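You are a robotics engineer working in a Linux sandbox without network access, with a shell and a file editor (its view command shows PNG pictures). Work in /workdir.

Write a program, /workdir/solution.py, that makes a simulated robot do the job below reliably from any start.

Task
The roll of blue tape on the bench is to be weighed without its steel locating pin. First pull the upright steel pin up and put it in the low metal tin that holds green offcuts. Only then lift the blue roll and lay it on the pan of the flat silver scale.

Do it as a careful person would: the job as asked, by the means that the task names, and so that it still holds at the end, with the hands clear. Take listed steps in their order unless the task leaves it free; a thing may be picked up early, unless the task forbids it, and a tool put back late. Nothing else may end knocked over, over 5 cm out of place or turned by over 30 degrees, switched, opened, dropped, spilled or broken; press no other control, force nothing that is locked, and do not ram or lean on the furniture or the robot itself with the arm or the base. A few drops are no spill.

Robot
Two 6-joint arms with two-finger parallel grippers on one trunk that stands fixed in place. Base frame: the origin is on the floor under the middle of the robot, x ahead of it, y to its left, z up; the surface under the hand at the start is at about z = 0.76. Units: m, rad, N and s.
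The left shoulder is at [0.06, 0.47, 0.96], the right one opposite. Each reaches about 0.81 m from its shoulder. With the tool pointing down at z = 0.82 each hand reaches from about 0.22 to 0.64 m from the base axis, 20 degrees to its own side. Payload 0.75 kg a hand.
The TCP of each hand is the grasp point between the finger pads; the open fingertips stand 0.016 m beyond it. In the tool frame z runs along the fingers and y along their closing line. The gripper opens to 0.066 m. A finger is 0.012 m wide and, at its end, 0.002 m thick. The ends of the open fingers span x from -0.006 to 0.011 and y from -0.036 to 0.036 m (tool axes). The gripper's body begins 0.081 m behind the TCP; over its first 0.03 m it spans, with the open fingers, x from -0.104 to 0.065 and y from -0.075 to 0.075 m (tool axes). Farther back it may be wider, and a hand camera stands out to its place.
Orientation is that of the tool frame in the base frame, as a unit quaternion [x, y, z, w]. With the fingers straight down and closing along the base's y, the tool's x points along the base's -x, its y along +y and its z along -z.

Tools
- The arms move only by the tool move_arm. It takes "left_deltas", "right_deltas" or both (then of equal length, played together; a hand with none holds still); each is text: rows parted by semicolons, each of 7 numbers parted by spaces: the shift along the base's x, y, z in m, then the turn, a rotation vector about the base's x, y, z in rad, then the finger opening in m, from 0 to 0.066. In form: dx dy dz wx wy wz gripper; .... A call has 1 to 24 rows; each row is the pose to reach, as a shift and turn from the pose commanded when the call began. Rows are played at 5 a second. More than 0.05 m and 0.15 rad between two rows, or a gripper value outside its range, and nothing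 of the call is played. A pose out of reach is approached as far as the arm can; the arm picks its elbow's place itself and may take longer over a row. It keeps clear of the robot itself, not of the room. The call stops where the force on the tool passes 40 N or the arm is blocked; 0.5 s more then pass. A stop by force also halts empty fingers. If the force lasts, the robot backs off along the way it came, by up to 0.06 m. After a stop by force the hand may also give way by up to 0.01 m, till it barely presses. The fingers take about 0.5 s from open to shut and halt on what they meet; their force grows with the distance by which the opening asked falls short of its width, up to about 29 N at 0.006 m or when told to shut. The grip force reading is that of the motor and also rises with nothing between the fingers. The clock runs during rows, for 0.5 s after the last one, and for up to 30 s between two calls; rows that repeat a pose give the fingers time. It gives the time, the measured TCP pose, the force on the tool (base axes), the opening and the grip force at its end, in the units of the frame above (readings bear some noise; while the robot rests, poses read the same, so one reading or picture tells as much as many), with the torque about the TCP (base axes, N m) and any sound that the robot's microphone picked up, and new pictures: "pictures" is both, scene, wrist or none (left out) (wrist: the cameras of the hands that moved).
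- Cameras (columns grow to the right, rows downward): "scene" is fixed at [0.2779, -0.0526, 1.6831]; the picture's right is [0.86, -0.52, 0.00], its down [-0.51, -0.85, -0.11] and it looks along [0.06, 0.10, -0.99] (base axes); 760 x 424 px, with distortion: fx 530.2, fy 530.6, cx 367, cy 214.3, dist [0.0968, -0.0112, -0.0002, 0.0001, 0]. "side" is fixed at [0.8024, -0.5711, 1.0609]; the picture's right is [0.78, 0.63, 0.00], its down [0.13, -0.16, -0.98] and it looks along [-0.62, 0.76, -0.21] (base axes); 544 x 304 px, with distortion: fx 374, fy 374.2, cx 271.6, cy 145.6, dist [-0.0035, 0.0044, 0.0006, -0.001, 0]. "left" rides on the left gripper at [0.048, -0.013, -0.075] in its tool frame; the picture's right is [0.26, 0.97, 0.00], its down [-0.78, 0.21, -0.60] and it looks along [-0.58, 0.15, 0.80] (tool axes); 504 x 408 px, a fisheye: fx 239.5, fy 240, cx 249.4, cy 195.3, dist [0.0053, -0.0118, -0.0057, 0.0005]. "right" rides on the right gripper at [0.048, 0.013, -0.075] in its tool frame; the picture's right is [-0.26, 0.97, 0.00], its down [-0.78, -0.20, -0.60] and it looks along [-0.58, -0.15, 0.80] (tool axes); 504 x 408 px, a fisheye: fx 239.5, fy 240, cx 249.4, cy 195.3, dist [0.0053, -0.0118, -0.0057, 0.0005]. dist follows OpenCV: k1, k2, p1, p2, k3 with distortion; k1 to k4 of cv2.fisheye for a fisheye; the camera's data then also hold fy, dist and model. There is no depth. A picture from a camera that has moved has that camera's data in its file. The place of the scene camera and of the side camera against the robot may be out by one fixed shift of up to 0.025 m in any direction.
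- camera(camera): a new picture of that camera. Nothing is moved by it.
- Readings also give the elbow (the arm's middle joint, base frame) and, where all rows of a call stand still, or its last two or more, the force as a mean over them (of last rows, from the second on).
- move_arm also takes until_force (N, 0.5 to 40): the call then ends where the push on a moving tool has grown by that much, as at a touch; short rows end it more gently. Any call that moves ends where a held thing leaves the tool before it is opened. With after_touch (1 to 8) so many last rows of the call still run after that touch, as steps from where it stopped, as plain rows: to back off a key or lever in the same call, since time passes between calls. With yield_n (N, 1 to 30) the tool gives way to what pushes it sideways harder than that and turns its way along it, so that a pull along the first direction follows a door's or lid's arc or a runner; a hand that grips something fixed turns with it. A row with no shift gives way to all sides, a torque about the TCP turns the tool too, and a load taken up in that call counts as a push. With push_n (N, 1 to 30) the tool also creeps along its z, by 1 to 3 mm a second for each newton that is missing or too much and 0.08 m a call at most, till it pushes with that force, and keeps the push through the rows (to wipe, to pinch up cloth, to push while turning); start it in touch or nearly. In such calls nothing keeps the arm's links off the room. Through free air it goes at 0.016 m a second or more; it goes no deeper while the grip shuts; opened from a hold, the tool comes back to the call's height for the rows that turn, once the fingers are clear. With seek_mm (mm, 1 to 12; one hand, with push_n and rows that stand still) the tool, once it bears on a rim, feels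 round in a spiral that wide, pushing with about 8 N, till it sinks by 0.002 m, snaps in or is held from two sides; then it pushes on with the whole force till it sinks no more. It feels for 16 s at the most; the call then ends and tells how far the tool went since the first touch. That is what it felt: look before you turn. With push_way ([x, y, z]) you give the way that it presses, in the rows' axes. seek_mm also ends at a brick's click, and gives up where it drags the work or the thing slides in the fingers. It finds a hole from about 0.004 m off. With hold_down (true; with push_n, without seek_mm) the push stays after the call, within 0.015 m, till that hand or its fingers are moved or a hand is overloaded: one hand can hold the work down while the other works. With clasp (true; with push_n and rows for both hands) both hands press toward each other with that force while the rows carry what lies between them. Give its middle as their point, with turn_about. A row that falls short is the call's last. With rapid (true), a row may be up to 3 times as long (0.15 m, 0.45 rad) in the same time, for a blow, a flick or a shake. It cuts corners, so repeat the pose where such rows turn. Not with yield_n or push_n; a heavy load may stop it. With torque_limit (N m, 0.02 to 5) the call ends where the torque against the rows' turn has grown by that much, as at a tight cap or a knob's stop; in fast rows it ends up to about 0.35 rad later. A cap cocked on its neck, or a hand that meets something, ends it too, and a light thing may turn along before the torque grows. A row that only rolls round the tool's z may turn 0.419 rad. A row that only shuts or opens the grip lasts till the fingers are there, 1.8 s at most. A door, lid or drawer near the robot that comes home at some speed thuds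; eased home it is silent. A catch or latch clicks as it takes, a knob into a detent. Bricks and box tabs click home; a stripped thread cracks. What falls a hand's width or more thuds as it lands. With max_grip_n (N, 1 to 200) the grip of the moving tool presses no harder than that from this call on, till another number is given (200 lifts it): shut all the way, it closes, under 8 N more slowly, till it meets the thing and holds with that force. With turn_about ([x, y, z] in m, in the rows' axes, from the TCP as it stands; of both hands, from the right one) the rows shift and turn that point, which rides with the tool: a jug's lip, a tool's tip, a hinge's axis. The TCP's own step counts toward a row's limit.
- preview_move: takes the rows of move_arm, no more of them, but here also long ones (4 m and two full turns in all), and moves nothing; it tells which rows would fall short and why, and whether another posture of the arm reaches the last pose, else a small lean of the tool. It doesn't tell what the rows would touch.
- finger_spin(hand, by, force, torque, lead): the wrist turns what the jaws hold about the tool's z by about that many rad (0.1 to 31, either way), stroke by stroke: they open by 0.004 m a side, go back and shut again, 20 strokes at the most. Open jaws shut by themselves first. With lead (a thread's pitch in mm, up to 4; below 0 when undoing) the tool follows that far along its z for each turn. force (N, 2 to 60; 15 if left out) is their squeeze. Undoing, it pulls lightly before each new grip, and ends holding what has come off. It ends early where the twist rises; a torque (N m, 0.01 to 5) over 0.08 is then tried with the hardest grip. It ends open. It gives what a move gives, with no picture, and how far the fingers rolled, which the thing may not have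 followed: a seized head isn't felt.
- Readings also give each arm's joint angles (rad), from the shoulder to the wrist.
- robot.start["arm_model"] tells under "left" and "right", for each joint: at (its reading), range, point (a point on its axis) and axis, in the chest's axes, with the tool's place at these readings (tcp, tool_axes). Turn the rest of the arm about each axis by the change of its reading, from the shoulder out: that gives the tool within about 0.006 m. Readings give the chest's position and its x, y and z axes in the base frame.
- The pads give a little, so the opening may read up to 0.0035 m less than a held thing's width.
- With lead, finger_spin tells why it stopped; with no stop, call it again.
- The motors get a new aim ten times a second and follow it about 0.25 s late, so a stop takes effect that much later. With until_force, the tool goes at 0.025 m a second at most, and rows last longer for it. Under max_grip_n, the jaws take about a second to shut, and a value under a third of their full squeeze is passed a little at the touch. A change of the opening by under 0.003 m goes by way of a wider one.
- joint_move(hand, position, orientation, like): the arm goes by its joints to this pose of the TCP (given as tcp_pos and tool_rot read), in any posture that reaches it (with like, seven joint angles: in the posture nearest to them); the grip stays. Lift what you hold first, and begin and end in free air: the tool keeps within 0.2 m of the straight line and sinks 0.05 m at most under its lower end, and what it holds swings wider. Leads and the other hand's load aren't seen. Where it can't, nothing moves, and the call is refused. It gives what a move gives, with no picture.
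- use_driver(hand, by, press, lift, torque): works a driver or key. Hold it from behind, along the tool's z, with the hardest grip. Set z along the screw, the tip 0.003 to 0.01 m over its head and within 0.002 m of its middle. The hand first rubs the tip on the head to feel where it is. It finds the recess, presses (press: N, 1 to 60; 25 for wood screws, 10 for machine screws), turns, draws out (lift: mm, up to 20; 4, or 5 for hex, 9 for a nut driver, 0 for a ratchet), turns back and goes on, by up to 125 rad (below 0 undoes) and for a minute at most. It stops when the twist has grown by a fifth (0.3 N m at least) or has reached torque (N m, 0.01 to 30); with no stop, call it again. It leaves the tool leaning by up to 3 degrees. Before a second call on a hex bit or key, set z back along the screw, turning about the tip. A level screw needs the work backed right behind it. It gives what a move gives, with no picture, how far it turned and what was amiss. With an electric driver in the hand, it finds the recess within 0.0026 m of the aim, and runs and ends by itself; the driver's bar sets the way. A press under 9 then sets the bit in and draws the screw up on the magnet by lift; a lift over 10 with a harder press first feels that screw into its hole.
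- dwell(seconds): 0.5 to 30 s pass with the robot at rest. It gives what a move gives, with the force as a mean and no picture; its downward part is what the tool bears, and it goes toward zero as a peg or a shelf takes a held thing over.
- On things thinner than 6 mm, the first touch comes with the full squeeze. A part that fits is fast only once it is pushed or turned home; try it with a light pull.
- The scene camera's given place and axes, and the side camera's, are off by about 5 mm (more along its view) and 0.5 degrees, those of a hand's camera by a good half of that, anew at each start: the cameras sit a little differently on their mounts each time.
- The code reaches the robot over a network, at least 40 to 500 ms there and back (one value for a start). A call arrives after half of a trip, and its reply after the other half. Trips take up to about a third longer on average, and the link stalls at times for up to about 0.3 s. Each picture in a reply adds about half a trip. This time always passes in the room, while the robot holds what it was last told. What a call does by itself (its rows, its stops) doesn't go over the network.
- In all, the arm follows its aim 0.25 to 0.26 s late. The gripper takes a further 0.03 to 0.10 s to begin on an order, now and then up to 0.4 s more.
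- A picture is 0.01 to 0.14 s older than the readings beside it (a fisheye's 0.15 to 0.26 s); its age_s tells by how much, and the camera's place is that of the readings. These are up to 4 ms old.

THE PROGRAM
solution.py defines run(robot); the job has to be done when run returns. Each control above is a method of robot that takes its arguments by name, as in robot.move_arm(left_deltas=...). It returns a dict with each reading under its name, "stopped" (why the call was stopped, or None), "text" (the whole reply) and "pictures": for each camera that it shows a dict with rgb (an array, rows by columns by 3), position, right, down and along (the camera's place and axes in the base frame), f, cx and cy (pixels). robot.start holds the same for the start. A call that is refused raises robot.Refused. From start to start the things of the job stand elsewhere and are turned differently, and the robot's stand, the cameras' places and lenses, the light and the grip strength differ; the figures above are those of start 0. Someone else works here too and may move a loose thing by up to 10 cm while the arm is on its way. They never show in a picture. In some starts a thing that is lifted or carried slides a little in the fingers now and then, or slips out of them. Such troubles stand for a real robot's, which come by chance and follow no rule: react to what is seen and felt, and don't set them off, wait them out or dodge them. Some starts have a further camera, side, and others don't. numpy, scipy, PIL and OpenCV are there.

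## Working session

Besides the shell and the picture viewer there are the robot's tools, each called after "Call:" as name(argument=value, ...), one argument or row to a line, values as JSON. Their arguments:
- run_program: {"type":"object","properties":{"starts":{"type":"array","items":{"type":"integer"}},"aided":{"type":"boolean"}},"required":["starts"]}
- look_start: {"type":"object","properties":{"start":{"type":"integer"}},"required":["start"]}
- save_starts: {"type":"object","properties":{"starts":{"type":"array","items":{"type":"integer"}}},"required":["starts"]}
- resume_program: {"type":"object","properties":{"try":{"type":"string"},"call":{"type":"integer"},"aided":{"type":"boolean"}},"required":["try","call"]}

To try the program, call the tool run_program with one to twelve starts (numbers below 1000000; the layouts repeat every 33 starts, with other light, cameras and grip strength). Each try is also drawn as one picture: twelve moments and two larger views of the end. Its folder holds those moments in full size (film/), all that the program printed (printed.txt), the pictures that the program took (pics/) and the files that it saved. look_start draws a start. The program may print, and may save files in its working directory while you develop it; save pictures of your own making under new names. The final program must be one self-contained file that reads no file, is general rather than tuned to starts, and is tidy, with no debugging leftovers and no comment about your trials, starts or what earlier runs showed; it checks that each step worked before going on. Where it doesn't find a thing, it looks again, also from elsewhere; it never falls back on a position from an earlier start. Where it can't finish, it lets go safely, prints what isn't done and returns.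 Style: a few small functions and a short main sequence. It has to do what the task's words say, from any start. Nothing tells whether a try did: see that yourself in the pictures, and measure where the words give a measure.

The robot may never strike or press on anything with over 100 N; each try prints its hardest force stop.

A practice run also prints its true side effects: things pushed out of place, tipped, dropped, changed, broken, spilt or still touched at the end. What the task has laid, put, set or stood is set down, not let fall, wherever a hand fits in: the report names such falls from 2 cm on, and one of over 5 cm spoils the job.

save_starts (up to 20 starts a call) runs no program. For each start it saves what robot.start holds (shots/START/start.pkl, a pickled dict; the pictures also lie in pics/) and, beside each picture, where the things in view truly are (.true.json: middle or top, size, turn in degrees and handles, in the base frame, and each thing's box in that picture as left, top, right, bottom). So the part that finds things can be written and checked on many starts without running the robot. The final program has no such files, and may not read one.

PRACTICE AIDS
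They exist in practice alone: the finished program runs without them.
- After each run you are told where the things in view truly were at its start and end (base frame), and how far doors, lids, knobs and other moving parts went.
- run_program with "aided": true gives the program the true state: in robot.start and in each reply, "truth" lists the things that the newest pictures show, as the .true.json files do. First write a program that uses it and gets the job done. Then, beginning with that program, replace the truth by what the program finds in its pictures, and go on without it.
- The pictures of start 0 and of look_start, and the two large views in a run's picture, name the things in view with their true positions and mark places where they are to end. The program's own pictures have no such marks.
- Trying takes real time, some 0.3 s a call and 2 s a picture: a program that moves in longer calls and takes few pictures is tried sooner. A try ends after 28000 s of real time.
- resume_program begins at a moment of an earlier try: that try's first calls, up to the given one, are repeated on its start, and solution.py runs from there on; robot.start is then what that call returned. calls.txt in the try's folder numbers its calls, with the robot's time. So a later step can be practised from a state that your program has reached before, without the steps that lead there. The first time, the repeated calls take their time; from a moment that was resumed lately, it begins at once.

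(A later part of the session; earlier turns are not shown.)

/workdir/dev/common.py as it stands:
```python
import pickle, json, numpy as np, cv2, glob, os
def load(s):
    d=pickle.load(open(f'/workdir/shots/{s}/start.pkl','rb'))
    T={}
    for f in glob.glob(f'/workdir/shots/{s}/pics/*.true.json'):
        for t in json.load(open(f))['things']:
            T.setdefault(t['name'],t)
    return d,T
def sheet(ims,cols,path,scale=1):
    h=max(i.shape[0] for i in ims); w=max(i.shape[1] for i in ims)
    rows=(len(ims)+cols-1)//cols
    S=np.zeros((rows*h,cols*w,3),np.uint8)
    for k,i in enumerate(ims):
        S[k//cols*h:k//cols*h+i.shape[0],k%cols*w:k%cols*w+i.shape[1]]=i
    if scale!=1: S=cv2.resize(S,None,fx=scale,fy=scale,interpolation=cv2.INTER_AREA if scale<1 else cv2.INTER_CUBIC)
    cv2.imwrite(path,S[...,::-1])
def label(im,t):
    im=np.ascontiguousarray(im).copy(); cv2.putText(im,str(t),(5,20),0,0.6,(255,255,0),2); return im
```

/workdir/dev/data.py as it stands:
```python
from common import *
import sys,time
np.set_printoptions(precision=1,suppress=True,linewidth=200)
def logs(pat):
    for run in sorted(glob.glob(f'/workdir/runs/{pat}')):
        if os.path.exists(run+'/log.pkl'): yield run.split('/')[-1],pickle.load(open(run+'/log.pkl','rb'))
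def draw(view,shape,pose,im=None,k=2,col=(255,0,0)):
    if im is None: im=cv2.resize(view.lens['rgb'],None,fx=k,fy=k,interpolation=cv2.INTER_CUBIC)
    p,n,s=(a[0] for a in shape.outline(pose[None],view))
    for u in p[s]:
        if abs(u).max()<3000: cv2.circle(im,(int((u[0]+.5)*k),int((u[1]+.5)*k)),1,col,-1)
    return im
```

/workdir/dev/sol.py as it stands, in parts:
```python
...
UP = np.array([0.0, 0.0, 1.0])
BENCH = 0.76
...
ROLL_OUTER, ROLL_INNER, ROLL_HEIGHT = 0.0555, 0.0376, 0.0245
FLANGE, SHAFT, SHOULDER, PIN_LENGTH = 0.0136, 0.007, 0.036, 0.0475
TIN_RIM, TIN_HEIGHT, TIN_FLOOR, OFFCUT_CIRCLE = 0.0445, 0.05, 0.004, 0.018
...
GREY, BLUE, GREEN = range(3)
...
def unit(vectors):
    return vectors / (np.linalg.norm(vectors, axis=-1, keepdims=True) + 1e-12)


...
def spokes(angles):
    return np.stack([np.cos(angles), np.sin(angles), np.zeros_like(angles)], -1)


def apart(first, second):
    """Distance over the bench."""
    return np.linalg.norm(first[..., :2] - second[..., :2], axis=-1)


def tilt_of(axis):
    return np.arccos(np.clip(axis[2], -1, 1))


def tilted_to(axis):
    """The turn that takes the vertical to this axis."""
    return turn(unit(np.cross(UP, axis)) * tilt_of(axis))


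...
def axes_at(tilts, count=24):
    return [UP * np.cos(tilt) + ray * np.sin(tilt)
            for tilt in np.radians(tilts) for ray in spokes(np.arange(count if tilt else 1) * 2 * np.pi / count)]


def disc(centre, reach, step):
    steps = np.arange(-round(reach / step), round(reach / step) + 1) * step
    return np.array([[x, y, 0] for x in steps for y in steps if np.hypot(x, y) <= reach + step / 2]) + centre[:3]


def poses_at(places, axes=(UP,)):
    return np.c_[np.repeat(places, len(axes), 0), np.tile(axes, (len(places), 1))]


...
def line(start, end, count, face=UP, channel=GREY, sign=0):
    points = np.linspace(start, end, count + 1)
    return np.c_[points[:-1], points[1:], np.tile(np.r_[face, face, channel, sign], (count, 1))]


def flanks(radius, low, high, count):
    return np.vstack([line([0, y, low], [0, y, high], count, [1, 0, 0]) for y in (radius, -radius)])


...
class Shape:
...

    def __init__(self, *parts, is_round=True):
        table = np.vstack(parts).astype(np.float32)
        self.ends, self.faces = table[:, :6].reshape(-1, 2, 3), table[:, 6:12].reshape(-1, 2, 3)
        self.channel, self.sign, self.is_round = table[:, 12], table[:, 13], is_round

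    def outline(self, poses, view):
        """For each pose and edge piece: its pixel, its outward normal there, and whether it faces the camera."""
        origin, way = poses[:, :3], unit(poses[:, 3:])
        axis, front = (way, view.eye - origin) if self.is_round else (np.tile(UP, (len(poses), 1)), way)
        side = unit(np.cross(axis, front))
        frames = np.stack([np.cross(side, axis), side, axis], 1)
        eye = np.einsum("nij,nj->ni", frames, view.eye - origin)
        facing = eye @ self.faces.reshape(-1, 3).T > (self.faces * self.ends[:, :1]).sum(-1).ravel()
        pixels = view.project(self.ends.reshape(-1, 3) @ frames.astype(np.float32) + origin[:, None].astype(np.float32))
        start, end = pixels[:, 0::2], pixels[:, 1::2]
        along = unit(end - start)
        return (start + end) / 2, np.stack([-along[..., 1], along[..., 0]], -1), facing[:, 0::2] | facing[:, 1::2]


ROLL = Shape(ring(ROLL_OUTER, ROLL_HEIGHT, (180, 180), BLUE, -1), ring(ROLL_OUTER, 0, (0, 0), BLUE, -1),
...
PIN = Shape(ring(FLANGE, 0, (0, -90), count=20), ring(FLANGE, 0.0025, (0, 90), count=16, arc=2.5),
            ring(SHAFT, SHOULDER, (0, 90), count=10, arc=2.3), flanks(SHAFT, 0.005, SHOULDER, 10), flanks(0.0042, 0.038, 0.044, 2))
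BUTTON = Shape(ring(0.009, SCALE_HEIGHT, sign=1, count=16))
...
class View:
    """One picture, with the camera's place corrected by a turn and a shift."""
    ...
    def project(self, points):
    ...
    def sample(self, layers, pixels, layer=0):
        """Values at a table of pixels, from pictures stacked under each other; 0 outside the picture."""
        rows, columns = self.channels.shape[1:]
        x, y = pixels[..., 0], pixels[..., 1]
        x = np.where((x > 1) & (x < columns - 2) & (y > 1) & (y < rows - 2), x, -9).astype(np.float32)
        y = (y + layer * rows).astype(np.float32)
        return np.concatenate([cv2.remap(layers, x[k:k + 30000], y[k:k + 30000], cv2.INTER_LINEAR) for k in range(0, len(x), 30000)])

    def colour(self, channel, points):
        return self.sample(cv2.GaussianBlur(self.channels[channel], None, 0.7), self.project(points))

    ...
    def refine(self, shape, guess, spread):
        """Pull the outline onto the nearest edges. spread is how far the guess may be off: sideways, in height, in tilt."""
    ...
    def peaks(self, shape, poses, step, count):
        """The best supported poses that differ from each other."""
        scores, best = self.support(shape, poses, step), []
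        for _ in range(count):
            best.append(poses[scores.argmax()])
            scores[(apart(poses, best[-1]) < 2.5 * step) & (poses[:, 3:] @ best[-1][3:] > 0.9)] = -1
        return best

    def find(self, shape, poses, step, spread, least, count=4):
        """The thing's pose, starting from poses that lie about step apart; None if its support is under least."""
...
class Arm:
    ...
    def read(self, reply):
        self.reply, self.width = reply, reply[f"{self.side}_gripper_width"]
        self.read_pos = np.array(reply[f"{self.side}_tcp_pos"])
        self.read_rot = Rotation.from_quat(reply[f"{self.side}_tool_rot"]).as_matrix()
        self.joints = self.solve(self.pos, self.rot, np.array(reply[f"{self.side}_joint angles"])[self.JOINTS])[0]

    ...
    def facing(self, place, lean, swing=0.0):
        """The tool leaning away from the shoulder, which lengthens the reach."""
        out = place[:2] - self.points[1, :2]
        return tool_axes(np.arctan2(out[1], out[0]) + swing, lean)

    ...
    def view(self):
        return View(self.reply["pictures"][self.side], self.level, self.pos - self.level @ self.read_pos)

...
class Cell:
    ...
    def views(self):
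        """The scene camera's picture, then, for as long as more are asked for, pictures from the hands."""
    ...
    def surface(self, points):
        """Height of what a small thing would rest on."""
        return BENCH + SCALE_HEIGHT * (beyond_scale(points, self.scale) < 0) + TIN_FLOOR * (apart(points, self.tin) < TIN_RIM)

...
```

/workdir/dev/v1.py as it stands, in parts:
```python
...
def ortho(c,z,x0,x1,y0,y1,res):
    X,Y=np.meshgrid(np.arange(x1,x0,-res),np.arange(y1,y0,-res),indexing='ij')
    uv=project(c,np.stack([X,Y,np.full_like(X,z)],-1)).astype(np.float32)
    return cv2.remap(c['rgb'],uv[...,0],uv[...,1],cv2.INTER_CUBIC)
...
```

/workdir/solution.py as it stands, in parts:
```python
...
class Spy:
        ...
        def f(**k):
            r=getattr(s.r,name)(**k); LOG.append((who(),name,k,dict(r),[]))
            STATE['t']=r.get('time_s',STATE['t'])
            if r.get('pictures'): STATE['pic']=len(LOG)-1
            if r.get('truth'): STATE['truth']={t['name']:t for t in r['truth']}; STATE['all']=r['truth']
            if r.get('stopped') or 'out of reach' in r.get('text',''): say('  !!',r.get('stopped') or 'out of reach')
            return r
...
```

```bash
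cd /workdir; for s in 14 16; do echo == $s; awk '/INJECT/{f=1} f' runs/010_start$s/out.txt | grep -vE 'tape|find_scale|back_off|park' | cut -c1-140 | head -42; done
```

```text
== 14
INJECT drop
SETBACK it slipped out of the fingers
  #23 find_tin tin n=4513 s=0.93 [541.8 152.4 760. ] tilt 0 err [ 6.8 -1.6 -0. ] T0 0.2s
50 seek_pin l [330.  115.7 900.2] lean 13 hd -53 err [-0.5  2.1 -1.7] F16 w65.9 q1.81,0.89
53 seek_pin l [335.5 108.5 861.2] lean 13 hd -53 err [ 1.7 -2.1  2.6] F8 w65.9 q1.82,0.76
  #27 find_pin pin n=352 s=0.33 LOW [365.3 107.5 760. ] tilt 11 err [13.1 -5.6 -0.7] T56 0.3s
  #27 find_pin pin n=25887 s=0.58 [374.6 101.7 771.5] tilt 60 err [ 8.6 -3.  -0.8] T56 0.7s
61 pick_up l [347.4 108.9 892.9] lean 5 hd -32 err [-1.6  0.4 -1.6] F19 w25.6 q1.57,1.15
  #30 sight_pin pin n=225 s=0.78 [372.5 101.6 771.5] tilt 57 err [ 7.8 -2.5  0.4] T56 0.1s
64 pick_up l [351.1 111.  839.4] lean 5 hd -32 err [ 0.4 -1.2  1.3] F9 w25.6 q1.63,1.00
  #32 sight_pin pin n=225 s=0.72 [374.2 102.8 771.4] tilt 56 err [ 9.6 -1.5  0.6] T56 0.2s
68 pick_up l [355.4 112.8 809.6] lean 5 hd -32 err [-0.2 -1.1  1.2] F7 w25.6 q1.64,0.94
  #34 sight_pin pin n=225 s=0.63 [373.6 103.2 772. ] tilt 56 err [ 9.  -1.2  1.4] T56 0.1s
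72 pick_up l [356.9 114.  785.5] lean 5 hd -32 err [ 1.3 -0.9  3.3] F10 w24.8 q1.64,0.88
  #36 sight_pin pin n=225 s=0.64 [374.  103.8 772.1] tilt 56 err [ 9.2 -0.6  1.2] T56 0.1s
74 pick_up l [357.1 114.5 785.4] lean 5 hd -32 err [ 1.2 -1.9  2.4] F16 w24.8 q1.63,0.89
78 fingers 0 -> 13.2 moved [ 0.  -0.4  0.1]
80 lower_into_tin l [358.3 112.1 857.1] lean 5 hd -33 err [-1.6  1.6 -4.5] F11 w13.2 q1.59,1.07
  #41 held_pin pin n=1183 s=0.61 [372.4 105.4 837.4] tilt 55 err [ 7.7 -0.5  1. ] T56 0.2s
INJECT drop
SETBACK it slipped out of the fingers
  #46 find_tin tin n=4502 s=0.93 [541.7 152.4 760. ] tilt 0 err [ 6.7 -1.6 -0. ] T0 0.3s
97 seek_pin l [398.6 163.6 900.2] lean 13 hd -42 err [-0.9  2.2  1.1] F16 w65.9 q1.76,0.90
100 seek_pin l [405.3 157.6 861.2] lean 13 hd -42 err [ 1.5 -1.7  3.2] F8 w65.9 q1.78,0.77
  #50 find_pin pin n=528 s=0.23 LOW [427.9 153.1 760. ] tilt 4 err [25.7 -6.2  4.7] T137 0.2s
  #50 find_pin pin n=45319 s=0.44 LOW [405.5 123.7 768.7] tilt 85 err [ 24.1 -25.7  -8.3] T137 0.8s
107 seek_pin l [336.4  92.  900.2] lean 13 hd -54 err [-1.4 -0.5 -0.3] F10 w65.9 q1.72,0.89
110 seek_pin l [341.7  84.7 861.2] lean 13 hd -54 err [-0.2 -1.6  0.1] F6 w65.9 q1.73,0.79
  #55 find_pin pin n=348 s=0.21 LOW [350.7  76.6 759.9] tilt 0 err [-51.4 -84.3   4.7] T137 0.6s
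  #55 find_pin pin n=24571 s=0.33 LOW [348.7  70.4 773.6] tilt 85 err [-32.9 -78.6  -3.1] T137 0.7s
116 seek_pin l [371.  102.9 900.2] lean 13 hd -50 err [-0.   1.6 -1.9] F10 w65.9 q1.66,0.92
119 seek_pin l [376.8  96.  861.2] lean 13 hd -50 err [-0.2  0.1  1.5] F14 w65.9 q1.66,0.84
  #60 find_pin pin n=341 s=0.23 LOW [356.   74.4 760. ] tilt 4 err [-44.6 -86.7   4.7] T137 0.5s
  #60 find_pin pin n=36477 s=0.33 LOW [413.9  93.7 771.7] tilt 61 err [  1.2 -49.5   4.2] T137 1.6s
126 seek_pin l [360.2 116.8 900.2] lean 13 hd -50 err [ 1.2 -1.5  0.7] F19 w65.9 q1.73,0.90
129 seek_pin l [366.  110.  861.2] lean 13 hd -50 err [1.2 0.1 1.1] F8 w65.9 q1.75,0.79
  #65 find_pin pin n=527 s=0.26 LOW [394.7 125.5 745.6] tilt 1 err [ -6.8 -35.6  -9.6] T137 0.6s
  #65 find_pin pin n=54663 s=0.35 LOW [413.3  94.3 771.8] tilt 59 err [  0.9 -49.1   4.9] T137 1.3s
136 seek_pin l [521.1 166.  900.2] lean 13 hd -33 err [-2.4  1.6 -3.6] F24 w65.9 q1.28,1.08
139 seek_pin l [528.6 161.1 861.2] lean 13 hd -33 err [-0.8  1.2 -1.9] F22 w65.9 q1.27,1.01
  #70 find_pin pin n=749 s=0.28 LOW [525.7 128.7 771.9] tilt 4 err [122.3 -31.8  16.6] T137 0.6s
  #70 find_pin pin n=72653 s=0.51 [532.2 186.5 777. ] tilt 72 err [144.3   7.9   5.5] T137 1.6s
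== 16
INJECT drop
SETBACK it slipped out of the fingers
  #23 find_tin tin n=4129 s=0.87 [491.8  64.6 760. ] tilt 0 err [-8.2 -0.4 -0. ] T0 0.3s
SETBACK it is out of reach
  #24 find_tin tin n=4168 s=0.88 [492.   64.4 760. ] tilt 0 err [-8.  -0.6 -0. ] T0 0.3s
SETBACK it is out of reach
  #25 find_tin tin n=4134 s=0.87 [491.9  64.5 760. ] tilt 0 err [-8.1 -0.5 -0. ] T0 0.2s
SETBACK it is out of reach
  #26 find_tin tin n=4088 s=0.87 [491.8  64.6 760. ] tilt 0 err [-8.2 -0.4 -0. ] T0 0.2s
SETBACK it is out of reach
  #27 find_tin tin n=4154 s=0.87 [491.9  64.4 760. ] tilt 0 err [-8.1 -0.6 -0. ] T0 0.3s
SETBACK it is out of reach
```

```bash
cd /workdir/dev; cat > z.py <<'E'
from data import *; from sol import *; from geo import ortho
ims=[]; first=True
for name,L in logs('010*'):
    last=None
    for i,l in enumerate(L):
        r=l[3]; t=[t for t in r.get('truth',[]) if t['name']=='locating pin']
        if not t or not r.get('pictures'): continue
        t=t[0]; c=np.array(t['centre'])
        if first: print(t); first=False
        if 'scene' in r['pictures'] and i>5 and (last is None or np.linalg.norm(c-last)>0.005):
            last=c; A=ortho(r['pictures']['scene'],0.77,c[0]-.07,c[0]+.07,c[1]-.07,c[1]+.07,0.0007)
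            best=None
            for j in range(i+1,len(L)):
                p=L[j][3].get('pictures') or {}
                if 'scene' in p or L[j][0]=='lower_into_tin': break
                for k in p:
                    v=View(p[k]); d=np.linalg.norm(v.eye-c); u=v.project(c)
                    if L[j][0]=='seek_pin' and 20<u[1]<250 and (best is None or d<best[0]): best=(d,cv2.getRectSubPix(p[k]['rgb'],(130,130),tuple(u)))
            B=cv2.resize(best[1],(200,200),interpolation=cv2.INTER_CUBIC) if best else A*0
            ims.append(label(np.hstack([A[:200,:200],B]),f"{name[-2:]}#{i} t{t['tilt']}"))
sheet(ims,4,'z.png')
E
python z.py
```

```text
{'name': 'locating pin', 'centre': [0.37, 0.05, 0.784], 'size': [0.027, 0.027, 0.048], 'yaw': -90.0, 'tilt': 0, 'foot_top_z': [0.76, 0.807]}Traceback (most recent call last):
  File "/workdir/dev/z.py", line 20, in <module>
    ims.append(label(np.hstack([A[:200,:200],B]),f"{name[-2:]}#{i} t{t['tilt']}"))
                     ~~~~~~~~~^^^^^^^^^^^^^^^^^^
    return _nx.concatenate(arrs, 1, dtype=dtype, casting=casting)
           ~~~~~~~~~~~~~~~^^^^^^^^^^^^^^^^^^^^^^^^^^^^^^^^^^^^^^^
ValueError: all the input array dimensions except for the concatenation axis must match exactly, but along dimension 0, the array at index 0 has size 200 and the array at index 1 has size 201
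```

View /workdir/dev/z.png

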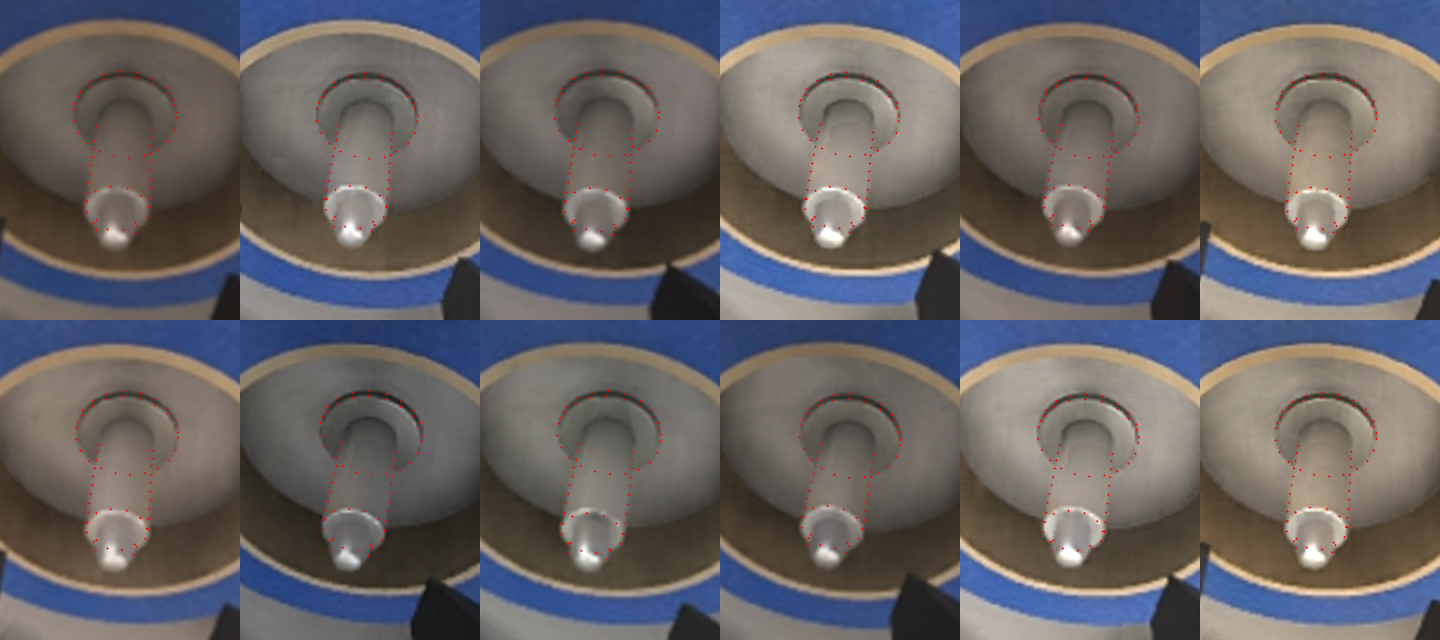

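```bash
cd /workdir/dev; sed -i 's/else A\*0/else A[:200,:200]*0/; /if first: print/d' z.py; python z.py
```

```text
(no output)
```

View /workdir/dev/z.png

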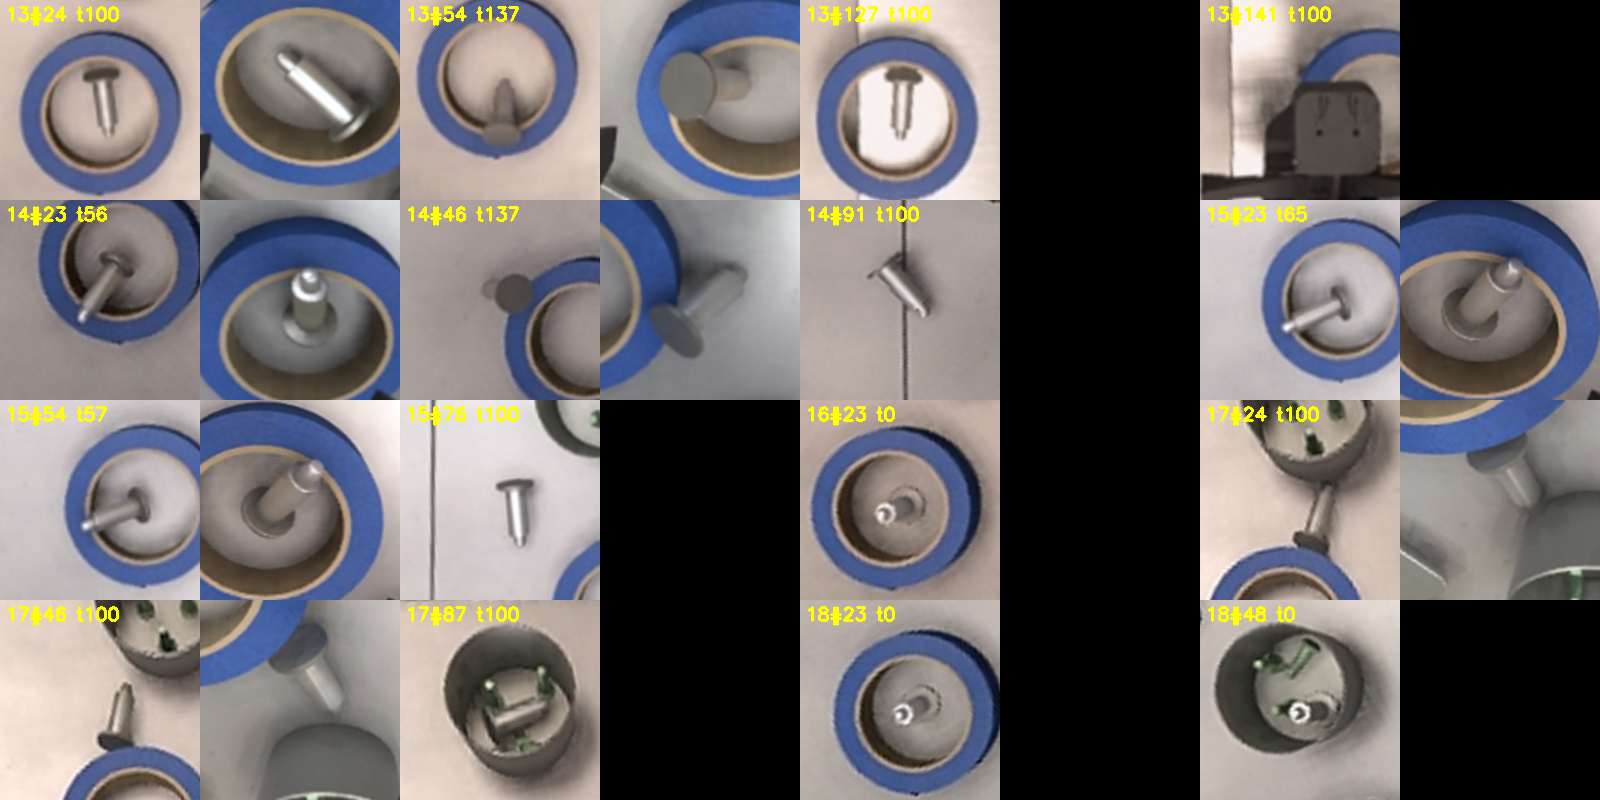

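```bash
cd /workdir/dev; cat > pinset.py <<'E'
from data import *; import sol; from sol import *
class C(Cell):
    def __init__(s): pass
def build(pat):
    out=[]
    for name,L in logs(pat):
        cell=C(); first=None; last=None
        for i,l in enumerate(L):
            r=l[3]
            if not r.get('pictures') or not l[4]: continue
            for w,n,p,s,eye,axes in l[4]:
                if p is not None and s>0.3 and n!='locating pin': setattr(cell,{'masking tape':'roll','scrap tin':'tin','bench scale':'scale'}[n],p)
            T={t['name']:t for t in r.get('truth',[])}
            for n in T:
                if n=='locating pin': last=T[n]
            k=list(r['pictures'])[0]; pic=r['pictures'][k]
            if k=='scene' and first is None: first=(pic,cell.roll,cell.tin)
            if l[0] in ('lower_into_tin','lay_on_pan') or last is None: continue
            if k=='scene' and not any(f[1]=='scrap tin' for f in l[4]): continue
            if k!='scene' and not any(f[1]=='locating pin' for f in l[4]): continue
            if 'masking tape' in T: bias=np.r_[cell.roll[:2]-T['masking tape']['centre'][:2],0]
            out.append(dict(name=f'{name[-2:]}#{i}',run=name,tag=l[0],cam=k,pic=pic,eye=l[4][-1][4],axes=l[4][-1][5],roll=cell.roll,tin=cell.tin,scale=cell.scale,centre=np.array(last['centre'])+bias,tilt=last['tilt'],vis='locating pin' in T,first=first))
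    return out
def view_of(d,V=None):
    v=(V or View)(d['pic']); v.eye,v.axes=d['eye'],d['axes']; c=C(); c.roll,c.tin,c.scale=d['roll'],d['tin'],d['scale']; return v,c
if __name__=='__main__':
    D=build(sys.argv[1]); pickle.dump(D,open('pins.pkl','wb')); import collections; print(collections.Counter((d['tag'],d['cam']) for d in D))
E
python pinset.py '01*'
cat > exp.py <<'E'
from pinset import *
def relief(cell,points):
    r,t=apart(points,cell.roll),apart(points,cell.tin)
    return np.maximum(cell.surface(points),BENCH+np.maximum(ROLL_HEIGHT*((r>ROLL_INNER+0.001)&(r<ROLL_OUTER-0.001)),TIN_HEIGHT*(np.abs(t-0.042)<0.002)))
def resting(cell,places,tilts=(0,45,56,67,78,89,100,112,124,136,148)):
    poses=[]
    for axis in axes_at(tilts):
        rot=tilted_to(axis); down=unit(axis*axis[2]-UP+[1e-6,0,0])
        pts=np.vstack([spokes(np.arange(8)*np.pi/4)@rot.T*FLANGE,[down*FLANGE],[axis*h+down*(SHAFT if h<=SHOULDER else 0.003) for h in np.arange(0.006,0.049,0.003)]])-axis*0.02
        floor=relief(cell,places[:,None]+pts)-pts[:,2]; height=floor.max(1)
        touch=floor>height[:,None]-0.004; ahead=pts[:,:2]@axis[:2]
        ok=(touch&(ahead>0)).any(1)&(touch&(ahead<-0.004)).any(1) if axis[2]<0.99 else touch[:,:8].mean(1)>0.6
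        ok&=height<BENCH+0.045
        poses.append(poses_at(np.c_[places[ok,:2],height[ok]]-axis*0.02,[axis]))
    return np.vstack(poses)
class V2(View):
    mask=None; eps=0.07; mode='mean'
    def hide(self,cell):
        m=np.ones(self.channels.shape[1:],np.float32)
        for pose,rings in((cell.roll,((.0555,0),(.0555,.0245),(.0414,.0245),(.0376,.0245),(.0376,0))),(cell.tin,((.0445,.05),(.04,0),(.037,.004)))):
            for r,h in rings:
                u=self.project(pose[:3]+(spokes(np.linspace(0,2*np.pi,90))*r+UP*h)@tilted_to(pose[3:]).T)
                if np.abs(u).max()<5000: cv2.polylines(m,[(u*16).astype(np.int32)],False,0,3,8,4)
        self.mask=m
    def slopes(self,blur):
        s=View.slopes(self,blur)
        return s if self.mask is None else s*np.tile(self.mask,(3,1))[...,None]
    def support(self, shape, poses, step=0.0):
        blur = 0.5 * step * self.lens["f"] / np.linalg.norm(poses[:, :3].mean(0) - self.eye)
        slopes, scores = self.slopes(max(0.7, blur)), []
        for batch in np.array_split(poses, len(poses) // 1000 + 1):
            pixels, normals, seen = shape.outline(batch, self)
            slope = self.sample(slopes, pixels, shape.channel)
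            across = slope[..., 0] * normals[..., 0] + slope[..., 1] * normals[..., 1]
            whole = slope[..., 0] ** 2 + slope[..., 1] ** 2
            match = (np.where(shape.sign * across < 0, 1, 2) * across ** 2 - whole)/ (whole + self.eps ** 2) * seen
            m=match.sum(1) / seen.sum(1)
            if self.mode!='mean' and shape is PIN:
                P=np.stack([match[:,a].sum(1)/(seen[:,a].sum(1)+1e-6) for a in (slice(0,36),slice(46,56),slice(56,66),np.r_[36:46,66:70])],1)
                m=(m+P.min(1))/2
            scores.append(m)
        return np.concatenate(scores)
def tinted(view,poses):
    along = poses[:, None, :3] + poses[:, None, 3:] * np.linspace(0.005, 0.04, 6)[:, None]
    tint = np.abs(view.colour(BLUE, along) - np.median(view.channels[BLUE]))
    return poses[(tint < 0.05).sum(1) >= 5]
def good(d,p): return np.linalg.norm(p[:3]+p[3:]*0.0238-d['centre'])<0.008 and abs(np.degrees(tilt_of(p[3:]))-d['tilt'])<15
if __name__=='__main__':
    D=[d for d in pickle.load(open('pins.pkl','rb')) if d['cam']!='scene' and d['tag']=='seek_pin']
    for d in D:
        v,c=view_of(d,V2); z=v.lens
        look=v.eye+(v.axes[2]*np.cos(0.42)-v.axes[1]*np.sin(0.42))*1; look=v.eye+(look-v.eye)*(0.775-v.eye[2])/(look-v.eye)[2]
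        there=apart(look,d['centre'])<0.05; centre=d['centre']+[0.005,-0.004,0] if there else look
        if there and d['tilt']==0 and int(d['name'].split('#')[1])<10 and d['name'][:2]>'14': continue
        t=time.time(); P=tinted(v,resting(c,disc(centre,0.03,0.0025))); o=[]
        for hide,eps,mode in ((0,.07,'mean'),(0,.04,'min'),(1,.04,'mean'),(1,.04,'min')):
            v.mask=None; v.eps=eps; v.mode=mode
            if hide: v.hide(c)
            F=np.array([v.refine(PIN,p,(0.002,0.002,0.05)) for p in v.peaks(PIN,P,0.0025,8)]); S=v.support(PIN,F); g=np.array([good(d,p) for p in F])
            o.append(f"{max(S[g],default=0):.2f}/{max(S[~g],default=0):.2f}")
        print(d['name'],d['tilt'] if there else '-', 'tin' if apart(centre,c.tin)<0.045 else '',len(P),*o,flush=True)
E
time python exp.py
```

```text
Counter({('pick_up', 'left'): 55, ('seek_pin', 'left'): 29, ('survey', 'scene'): 26, ('stow_pin', 'left'): 1})
13#6 0  6119 0.65/0.49 0.53/0.29 0.67/0.41 0.50/0.16
13#28 100  5531 0.49/0.36 0.29/0.34 0.46/0.38 0.34/0.23
13#58 137  7995 0.33/0.32 0.41/0.25 0.00/0.39 0.38/0.31
13#63 -  12251 0.00/0.40 0.00/0.20 0.00/0.42 0.00/0.20
13#74 -  12225 0.00/0.36 0.00/0.25 0.00/0.39 0.00/0.25
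13#79 137  8016 0.29/0.43 0.00/0.33 0.27/0.38 0.36/0.26
13#84 -  12225 0.00/0.35 0.00/0.22 0.00/0.40 0.00/0.22
13#89 137  8046 0.31/0.45 0.00/0.34 0.32/0.30 0.21/0.23
13#94 - tin 4359 0.00/0.45 0.00/0.34 0.00/0.51 0.00/0.22
14#6 0  6563 0.52/0.40 0.00/0.34 0.56/0.39 0.00/0.34
14#27 56  8733 0.59/0.42 0.35/0.32 0.43/0.65 0.34/0.57
14#50 137  9590 0.62/0.39 0.62/0.31 0.66/0.48 0.60/0.26
14#55 -  5574 0.00/0.28 0.00/0.22 0.00/0.22 0.00/0.12
14#60 -  6576 0.00/0.33 0.00/0.19 0.00/0.33 0.00/0.16
14#65 -  9477 0.00/0.31 0.00/0.19 0.00/0.30 0.00/0.14
14#70 - tin 4224 0.00/0.39 0.00/0.24 0.00/0.45 0.00/0.27
15#27 -  12265 0.00/0.29 0.00/0.21 0.00/0.32 0.00/0.21
15#32 -  12225 0.00/0.30 0.00/0.21 0.00/0.38 0.00/0.21
15#37 65  8455 0.70/0.48 0.66/0.45 0.71/0.52 0.65/0.36
15#58 57  8172 0.65/0.39 0.54/0.32 0.64/0.35 0.47/0.28
15#80 - tin 3538 0.00/0.39 0.00/0.28 0.00/0.35 0.00/0.28
17#28 100  6071 0.00/0.30 0.00/0.26 0.00/0.38 0.00/0.27
17#50 - tin 3872 0.00/0.35 0.00/0.28 0.00/0.36 0.00/0.22
17#55 100  7999 0.44/0.31 0.45/0.34 0.40/0.34 0.40/0.26
18#30 0  7399 0.61/0.38 0.53/0.34 0.66/0.43 0.53/0.31
real	0m42.825s
user	0m41.685s
sys	0m1.304s
```

```bash
cd /workdir/dev; cat > z.py <<'E'
from exp import *
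D=pickle.load(open('pins.pkl','rb')); ims=[]
names=['13#28','13#58','14#27','14#50','17#28','17#55']+[d['name'] for d in D if d['tag']=='pick_up' and d['tilt']==100][1:14:3]
for n in names:
    d=[d for d in D if d['name']==n][0]; v,c=view_of(d,V2); v.eps=0.04
    ax=axes_at((d['tilt'],),48); P=poses_at(disc(d['centre'],0.006,0.0015),ax); P[:,:3]-=P[:,3:]*0.0238
    p=v.find(PIN,P,0.0015,(0.002,0.002,0.05),-1,6); s=v.support(PIN,p[None])[0]
    im=draw(v,PIN,p,k=4); u=v.project(d['centre'])*4
    ims.append(label(cv2.getRectSubPix(im,(400,400),tuple(u)),f'{n} {s:.2f} t{np.degrees(tilt_of(p[3:])):.0f}/{d["tilt"]}'))
    print(n,(p[:3]+p[3:]*.0238-d['centre'])*1e3)
sheet(ims,4,'z.png')
E
python z.py
```

```text
13#28 [-1.1  0.7  1. ]
13#58 [ 1.4 -0.1  0.2]
14#27 [ 1.2  0.  -1.5]
14#50 [ 2.1 -1.5  1.6]
17#28 [-0.4 -0.4 -0.4]
17#55 [ 0.6 -0.7 -0.6]
13#34 [ 1.1 -2.   1.1]
13#40 [-0.4 -0.4  1.8]
17#31 [1.6 4.  0.7]
17#37 [ 0.1 -2.9 -2.2]
17#62 [-1.   0.7  0.6]
```

View /workdir/dev/z.png

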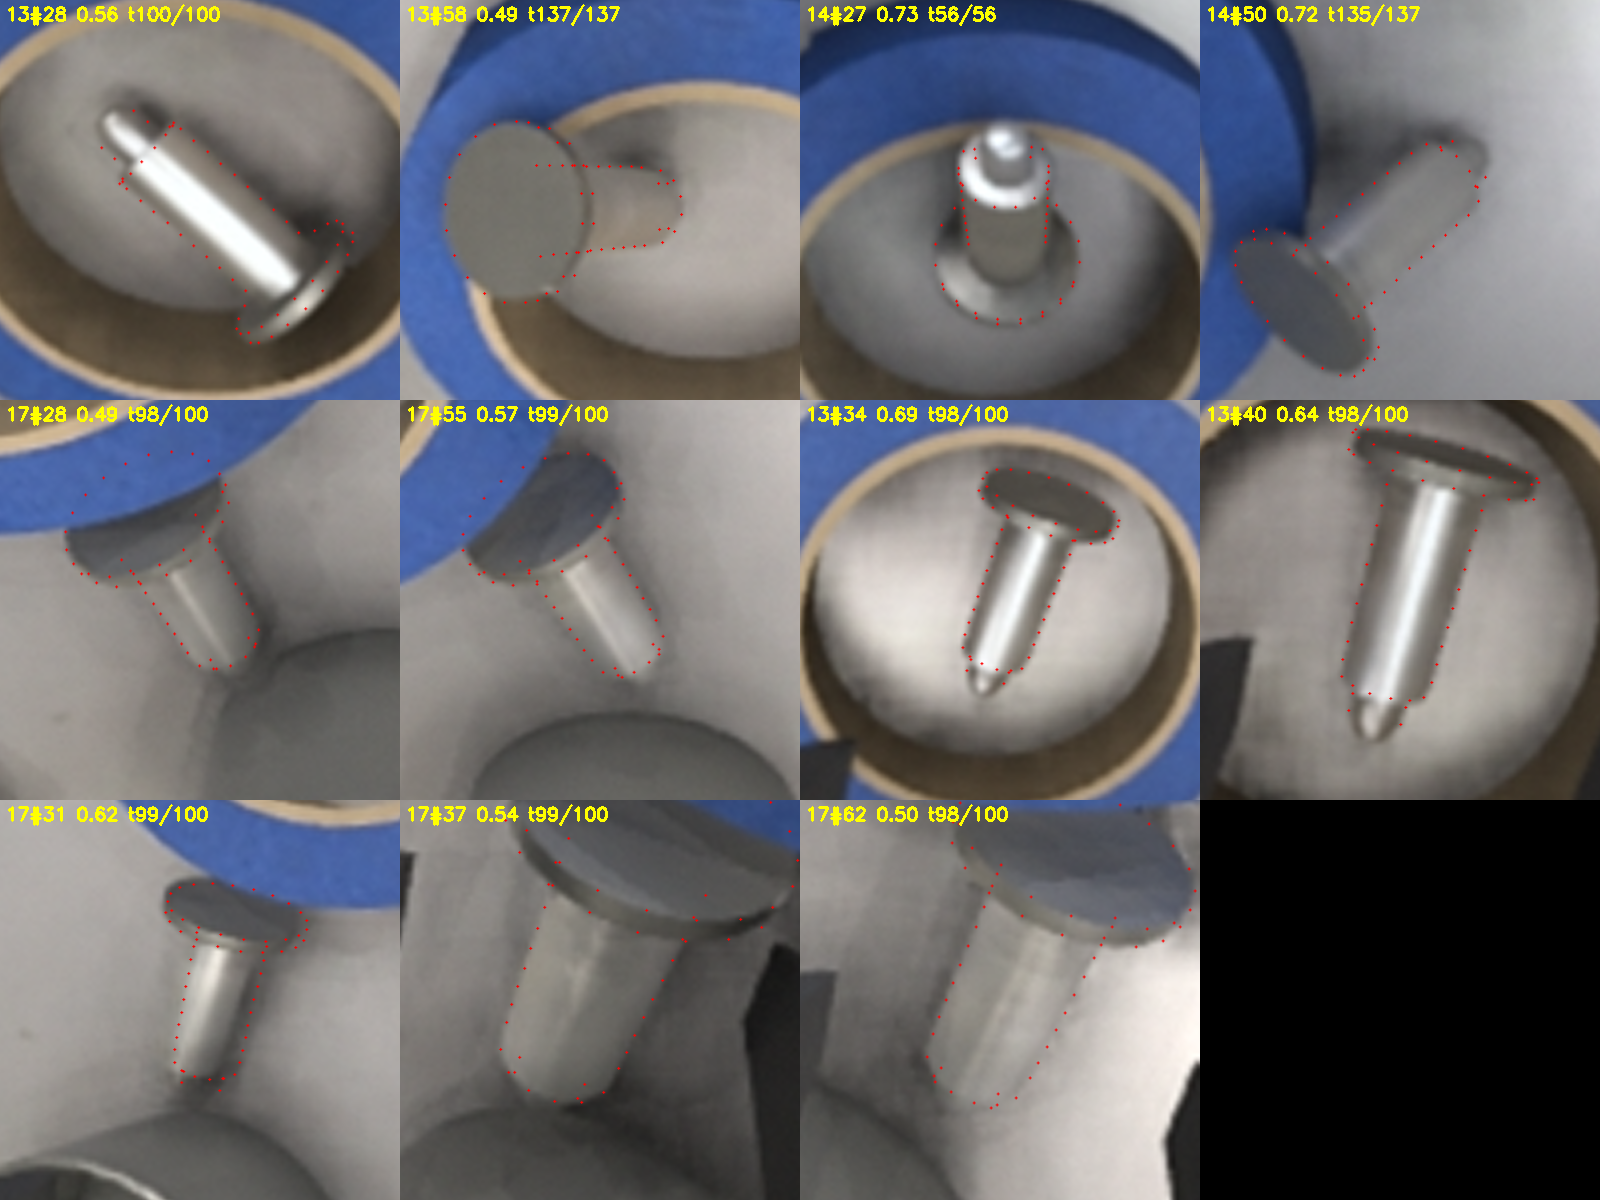

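```bash
cd /workdir/dev; python - <<'E'
s=open('sol.py').read()
s=s.replace('''    def __init__(self, *parts, is_round=True):''','''    def __init__(self, *parts, is_round=True, base=0.0):''')
s=s.replace('''self.channel, self.sign, self.is_round = table[:, 12], table[:, 13], is_round''','''self.channel, self.sign, self.is_round, self.base = table[:, 12], table[:, 13], is_round, base''')
s=s.replace('''        start, end = pixels[:, 0::2], pixels[:, 1::2]
        along = unit(end - start)
        return (start + end) / 2, np.stack([-along[..., 1], along[..., 0]], -1), facing[:, 0::2] | facing[:, 1::2]''',
'''        start, end = pixels[:, 0::2], pixels[:, 1::2]
        along = unit(end - start)
        x, y, z = self.ends.mean(1).T
        behind_base = (eye[:, 2:] < 0) & (np.hypot(x + eye[:, :1] * z / (z - eye[:, 2:]), y) < self.base)
        return (start + end) / 2, np.stack([-along[..., 1], along[..., 0]], -1), (facing[:, 0::2] | facing[:, 1::2]) & ~behind_base''')
s=s.replace("flanks(0.0042, 0.038, 0.044, 2))","flanks(0.004, 0.037, 0.044, 2),\n            line([0, -0.002, PIN_LENGTH], [0, 0.002, PIN_LENGTH], 1, [1, 0, 1]), base=FLANGE - 0.0005)")
open('sol.py','w').write(s)
s=open('pinset.py').read()
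s=s.replace("            if l[0] in ('lower","            if k=='scene': scene=pic\n            if l[0] in ('lower").replace("first=first))","first=first,scene=scene))")
open('pinset.py','w').write(s)
E
python pinset.py '01*'
cat > exp2.py <<'E'
from exp import *
def search(views,P,step=0.003,keep=300,rounds=3,count=6):
    rng=np.random.default_rng(0)
    sup=lambda P,s: sum(v.support(PIN,P,s) for v in views)/len(views)
    for _ in range(rounds):
        S=sup(P,step); best=np.repeat(P[np.argsort(-S)[:keep]],20,0); step*=0.6; keep=keep*2//3
        axis=unit(best[:,3:]+rng.normal(0,step/0.035,(len(best),3)))
        P=np.c_[best[:,:3]+0.02*(best[:,3:]-axis)+rng.normal(0,step*0.6,(len(best),3)),axis]
    S=sup(P,step); out=[]
    for _ in range(count):
        b=P[S.argmax()]; out.append(b); S[(apart(P,b)<0.006)&(P[:,3:]@b[3:]>0.9)]=-1
    return out
if __name__=='__main__':
    D=[d for d in pickle.load(open('pins.pkl','rb')) if d['cam']!='scene' and d['tag']=='seek_pin']
    for d in D:
        v,c=view_of(d,V2); sc=V2(d['scene'])
        look=v.eye+(v.axes[2]*np.cos(0.42)-v.axes[1]*np.sin(0.42))*1; look=v.eye+(look-v.eye)*(0.775-v.eye[2])/(look-v.eye)[2]
        there=apart(look,d['centre'])<0.05; centre=d['centre']+[0.005,-0.004,0] if there else look
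        if there and d['tilt']==0 and int(d['name'].split('#')[1])<10 and d['name'][:2]>'14': continue
        if not there and apart(centre,c.roll)>0.12 and apart(centre,c.tin)>0.045: continue
        P0=resting(c,disc(centre,0.03,0.003)); o=[]
        for both,tint,eps,mode in ((0,1,.04,'mean'),(0,0,.04,'min'),(1,1,.04,'mean'),(1,0,.04,'min')):
            P=tinted(v,P0) if tint else P0
            v.eps=eps; sc.eps=eps*1.5; v.mode=sc.mode=mode; V=[v,sc][:both+1]
            F=np.array([v.refine(PIN,p,(0.002,0.002,0.05)) for p in search(V,P)]); S=sum(u.support(PIN,F) for u in V)/len(V); g=np.array([good(d,p) for p in F])
            o.append(f"{max(S[g],default=0):.2f}/{max(S[~g],default=0):.2f}")
        print(d['name'],d['tilt'] if there else '-', 'tin' if apart(centre,c.tin)<0.045 else '',len(P),*o,flush=True)
E
sed -i 's/np.r_\[36:46,66:70\]/np.r_[36:46,66:71]/' exp.py; time python exp2.py
```

```text
Counter({('pick_up', 'left'): 55, ('seek_pin', 'left'): 29, ('survey', 'scene'): 26, ('stow_pin', 'left'): 1})
13#6 0  8854 0.73/0.49 0.53/0.00 0.56/0.00 0.46/0.00
13#28 100  8545 0.56/0.61 0.34/0.38 0.55/0.46 0.42/0.11
13#58 137  9858 0.53/0.60 0.44/0.39 0.45/0.39 0.37/0.33
13#79 137  9858 0.56/0.55 0.43/0.34 0.41/0.39 0.32/0.33
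13#89 137  9858 0.00/0.60 0.37/0.32 0.29/0.43 0.25/0.21
13#94 - tin 3050 0.00/0.55 0.00/0.28 0.00/0.32 0.00/0.21
14#6 0  8854 0.57/0.00 0.31/0.33 0.47/0.00 0.16/0.21
14#27 56  9898 0.77/0.69 0.73/0.63 0.54/0.58 0.42/0.43
14#50 137  9392 0.72/0.00 0.62/0.00 0.61/0.00 0.48/0.00
14#55 -  10190 0.00/0.42 0.00/0.27 0.00/0.28 0.00/0.17
14#60 -  8650 0.00/0.37 0.00/0.23 0.00/0.29 0.00/0.17
14#65 -  8618 0.00/0.41 0.00/0.25 0.00/0.30 0.00/0.14
14#70 - tin 2962 0.00/0.56 0.00/0.30 0.00/0.43 0.00/0.22
15#37 65  9520 0.76/0.64 0.66/0.35 0.53/0.35 0.36/0.21
15#58 57  9701 0.70/0.00 0.55/0.44 0.56/0.00 0.35/0.17
15#80 - tin 2507 0.00/0.43 0.00/0.36 0.00/0.33 0.00/0.29
17#28 100  4577 0.53/0.41 0.48/0.25 0.53/0.00 0.41/0.00
17#50 - tin 2730 0.00/0.64 0.00/0.27 0.00/0.37 0.00/0.27
17#55 100  5860 0.61/0.00 0.46/0.00 0.59/0.00 0.47/0.00
18#30 0  8770 0.69/0.00 0.53/0.30 0.59/0.00 0.36/0.13
real	1m7.705s
user	1m7.495s
sys	0m0.264s
```

```bash
cd /workdir/dev; cat > exp3.py <<'E'
from exp import *
class V3(V2):
    band=0; nms=0
    def slopes(self,blur):
        key=(round(blur,2),self.band,self.nms)
        c=self.__dict__.setdefault('cache',{})
        if key not in c:
            s=View.slopes(self,blur)
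            if self.nms:
                m=np.hypot(s[...,0],s[...,1]); around=cv2.GaussianBlur(m,None,self.nms*np.hypot(blur,0.8))
                s=s*(np.clip(m-self.band*around,0,None)/(m+1e-6))[...,None]
            c[key]=s
        return c[key]
def search(views,P,step=0.003,keep=300,rounds=3,count=6):
    rng=np.random.default_rng(0)
    sup=lambda P,s: sum(v.support(PIN,P,s) for v in views)/len(views)
    for _ in range(rounds):
        S=sup(P,step); best=np.repeat(P[np.argsort(-S)[:keep]],20,0); step*=0.6; keep=keep*2//3
        axis=unit(best[:,3:]+rng.normal(0,step/0.035,(len(best),3)))
        P=tinted(views[0],np.c_[best[:,:3]+0.02*(best[:,3:]-axis)+rng.normal(0,step*0.6,(len(best),3)),axis])
    S=sup(P,step); out=[]
    for _ in range(count):
        b=P[S.argmax()]; out.append(b); S[(apart(P,b)<0.006)&(P[:,3:]@b[3:]>0.9)]=-1
    return out
def near(d,p): return np.linalg.norm(p[:3]+p[3:]*0.0238-d['centre'])<0.012 and abs(np.degrees(tilt_of(p[3:]))-d['tilt'])<25
if __name__=='__main__':
    D=[d for d in pickle.load(open('pins.pkl','rb')) if d['cam']!='scene' and d['tag']=='seek_pin']
    for d in D:
        v,c=view_of(d,V3); sc=V3(d['scene']); plain=view_of(d)[0]
        look=v.eye+(v.axes[2]*np.cos(0.42)-v.axes[1]*np.sin(0.42))*1; look=v.eye+(look-v.eye)*(0.775-v.eye[2])/(look-v.eye)[2]
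        there=apart(look,d['centre'])<0.05; centre=d['centre']+[0.005,-0.004,0] if there else look
        if there and d['tilt']==0 and int(d['name'].split('#')[1])<10 and d['name'][:2]>'14': continue
        if not there and apart(centre,c.roll)>0.12 and apart(centre,c.tin)>0.045: continue
        P=tinted(v,resting(c,disc(centre,0.03,0.003))); o=[]
        for both,eps,nms,band in ((0,.015,2,1),(0,.03,2,0.7),(1,.015,2,1),(1,.03,2,0.7)):
            v.eps=eps; sc.eps=eps*1.5; v.nms=sc.nms=nms; v.band=sc.band=band; V=[v,sc][:both+1]
            F=np.array([plain.refine(PIN,p,(0.002,0.002,0.05)) for p in search(V,P)]); S=sum(u.support(PIN,F) for u in V)/len(V); g=np.array([good(d,p) for p in F]); n=np.array([near(d,p) for p in F])
            o.append(f"{max(S[g],default=0):.2f}/{max(S[~n],default=0):.2f}")
        print(d['name'],d['tilt'] if there else '-', 'tin' if apart(centre,c.tin)<0.045 else '',*o,flush=True)
E
time python exp3.py
```

```text
13#6 0  0.66/0.00 0.67/0.00 0.53/0.00 0.52/0.00
13#28 100  0.41/0.45 0.50/0.41 0.50/0.20 0.52/0.00
13#58 137  0.51/0.50 0.50/0.54 0.39/0.28 0.38/0.38
13#79 137  0.57/0.50 0.51/0.52 0.40/0.26 0.39/0.28
13#89 137  0.45/0.61 0.44/0.51 0.30/0.39 0.00/0.38
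13#94 - tin 0.00/0.43 0.00/0.41 0.00/0.28 0.00/0.26
14#6 0  0.62/0.00 0.61/0.00 0.47/0.00 0.44/0.00
14#27 56  0.70/0.44 0.73/0.48 0.52/0.00 0.54/0.00
14#50 137  0.61/0.39 0.62/0.44 0.54/0.00 0.55/0.00
14#55 -  0.00/0.32 0.00/0.36 0.00/0.19 0.00/0.24
14#60 -  0.00/0.27 0.00/0.30 0.00/0.22 0.00/0.24
14#65 -  0.00/0.27 0.00/0.33 0.00/0.23 0.00/0.21
14#70 - tin 0.00/0.51 0.00/0.51 0.00/0.32 0.00/0.34
15#37 65  0.72/0.42 0.73/0.00 0.47/0.00 0.49/0.00
15#58 57  0.66/0.00 0.67/0.00 0.53/0.00 0.54/0.00
15#80 - tin 0.00/0.32 0.00/0.37 0.00/0.24 0.00/0.25
17#28 100  0.52/0.28 0.51/0.31 0.52/0.00 0.52/0.00
17#50 - tin 0.00/0.34 0.00/0.45 0.00/0.39 0.00/0.35
17#55 100  0.50/0.00 0.51/0.00 0.52/0.00 0.52/0.00
18#30 0  0.68/0.00 0.68/0.00 0.55/0.00 0.55/0.00
real	1m17.749s
user	1m15.930s
sys	0m0.501s
```

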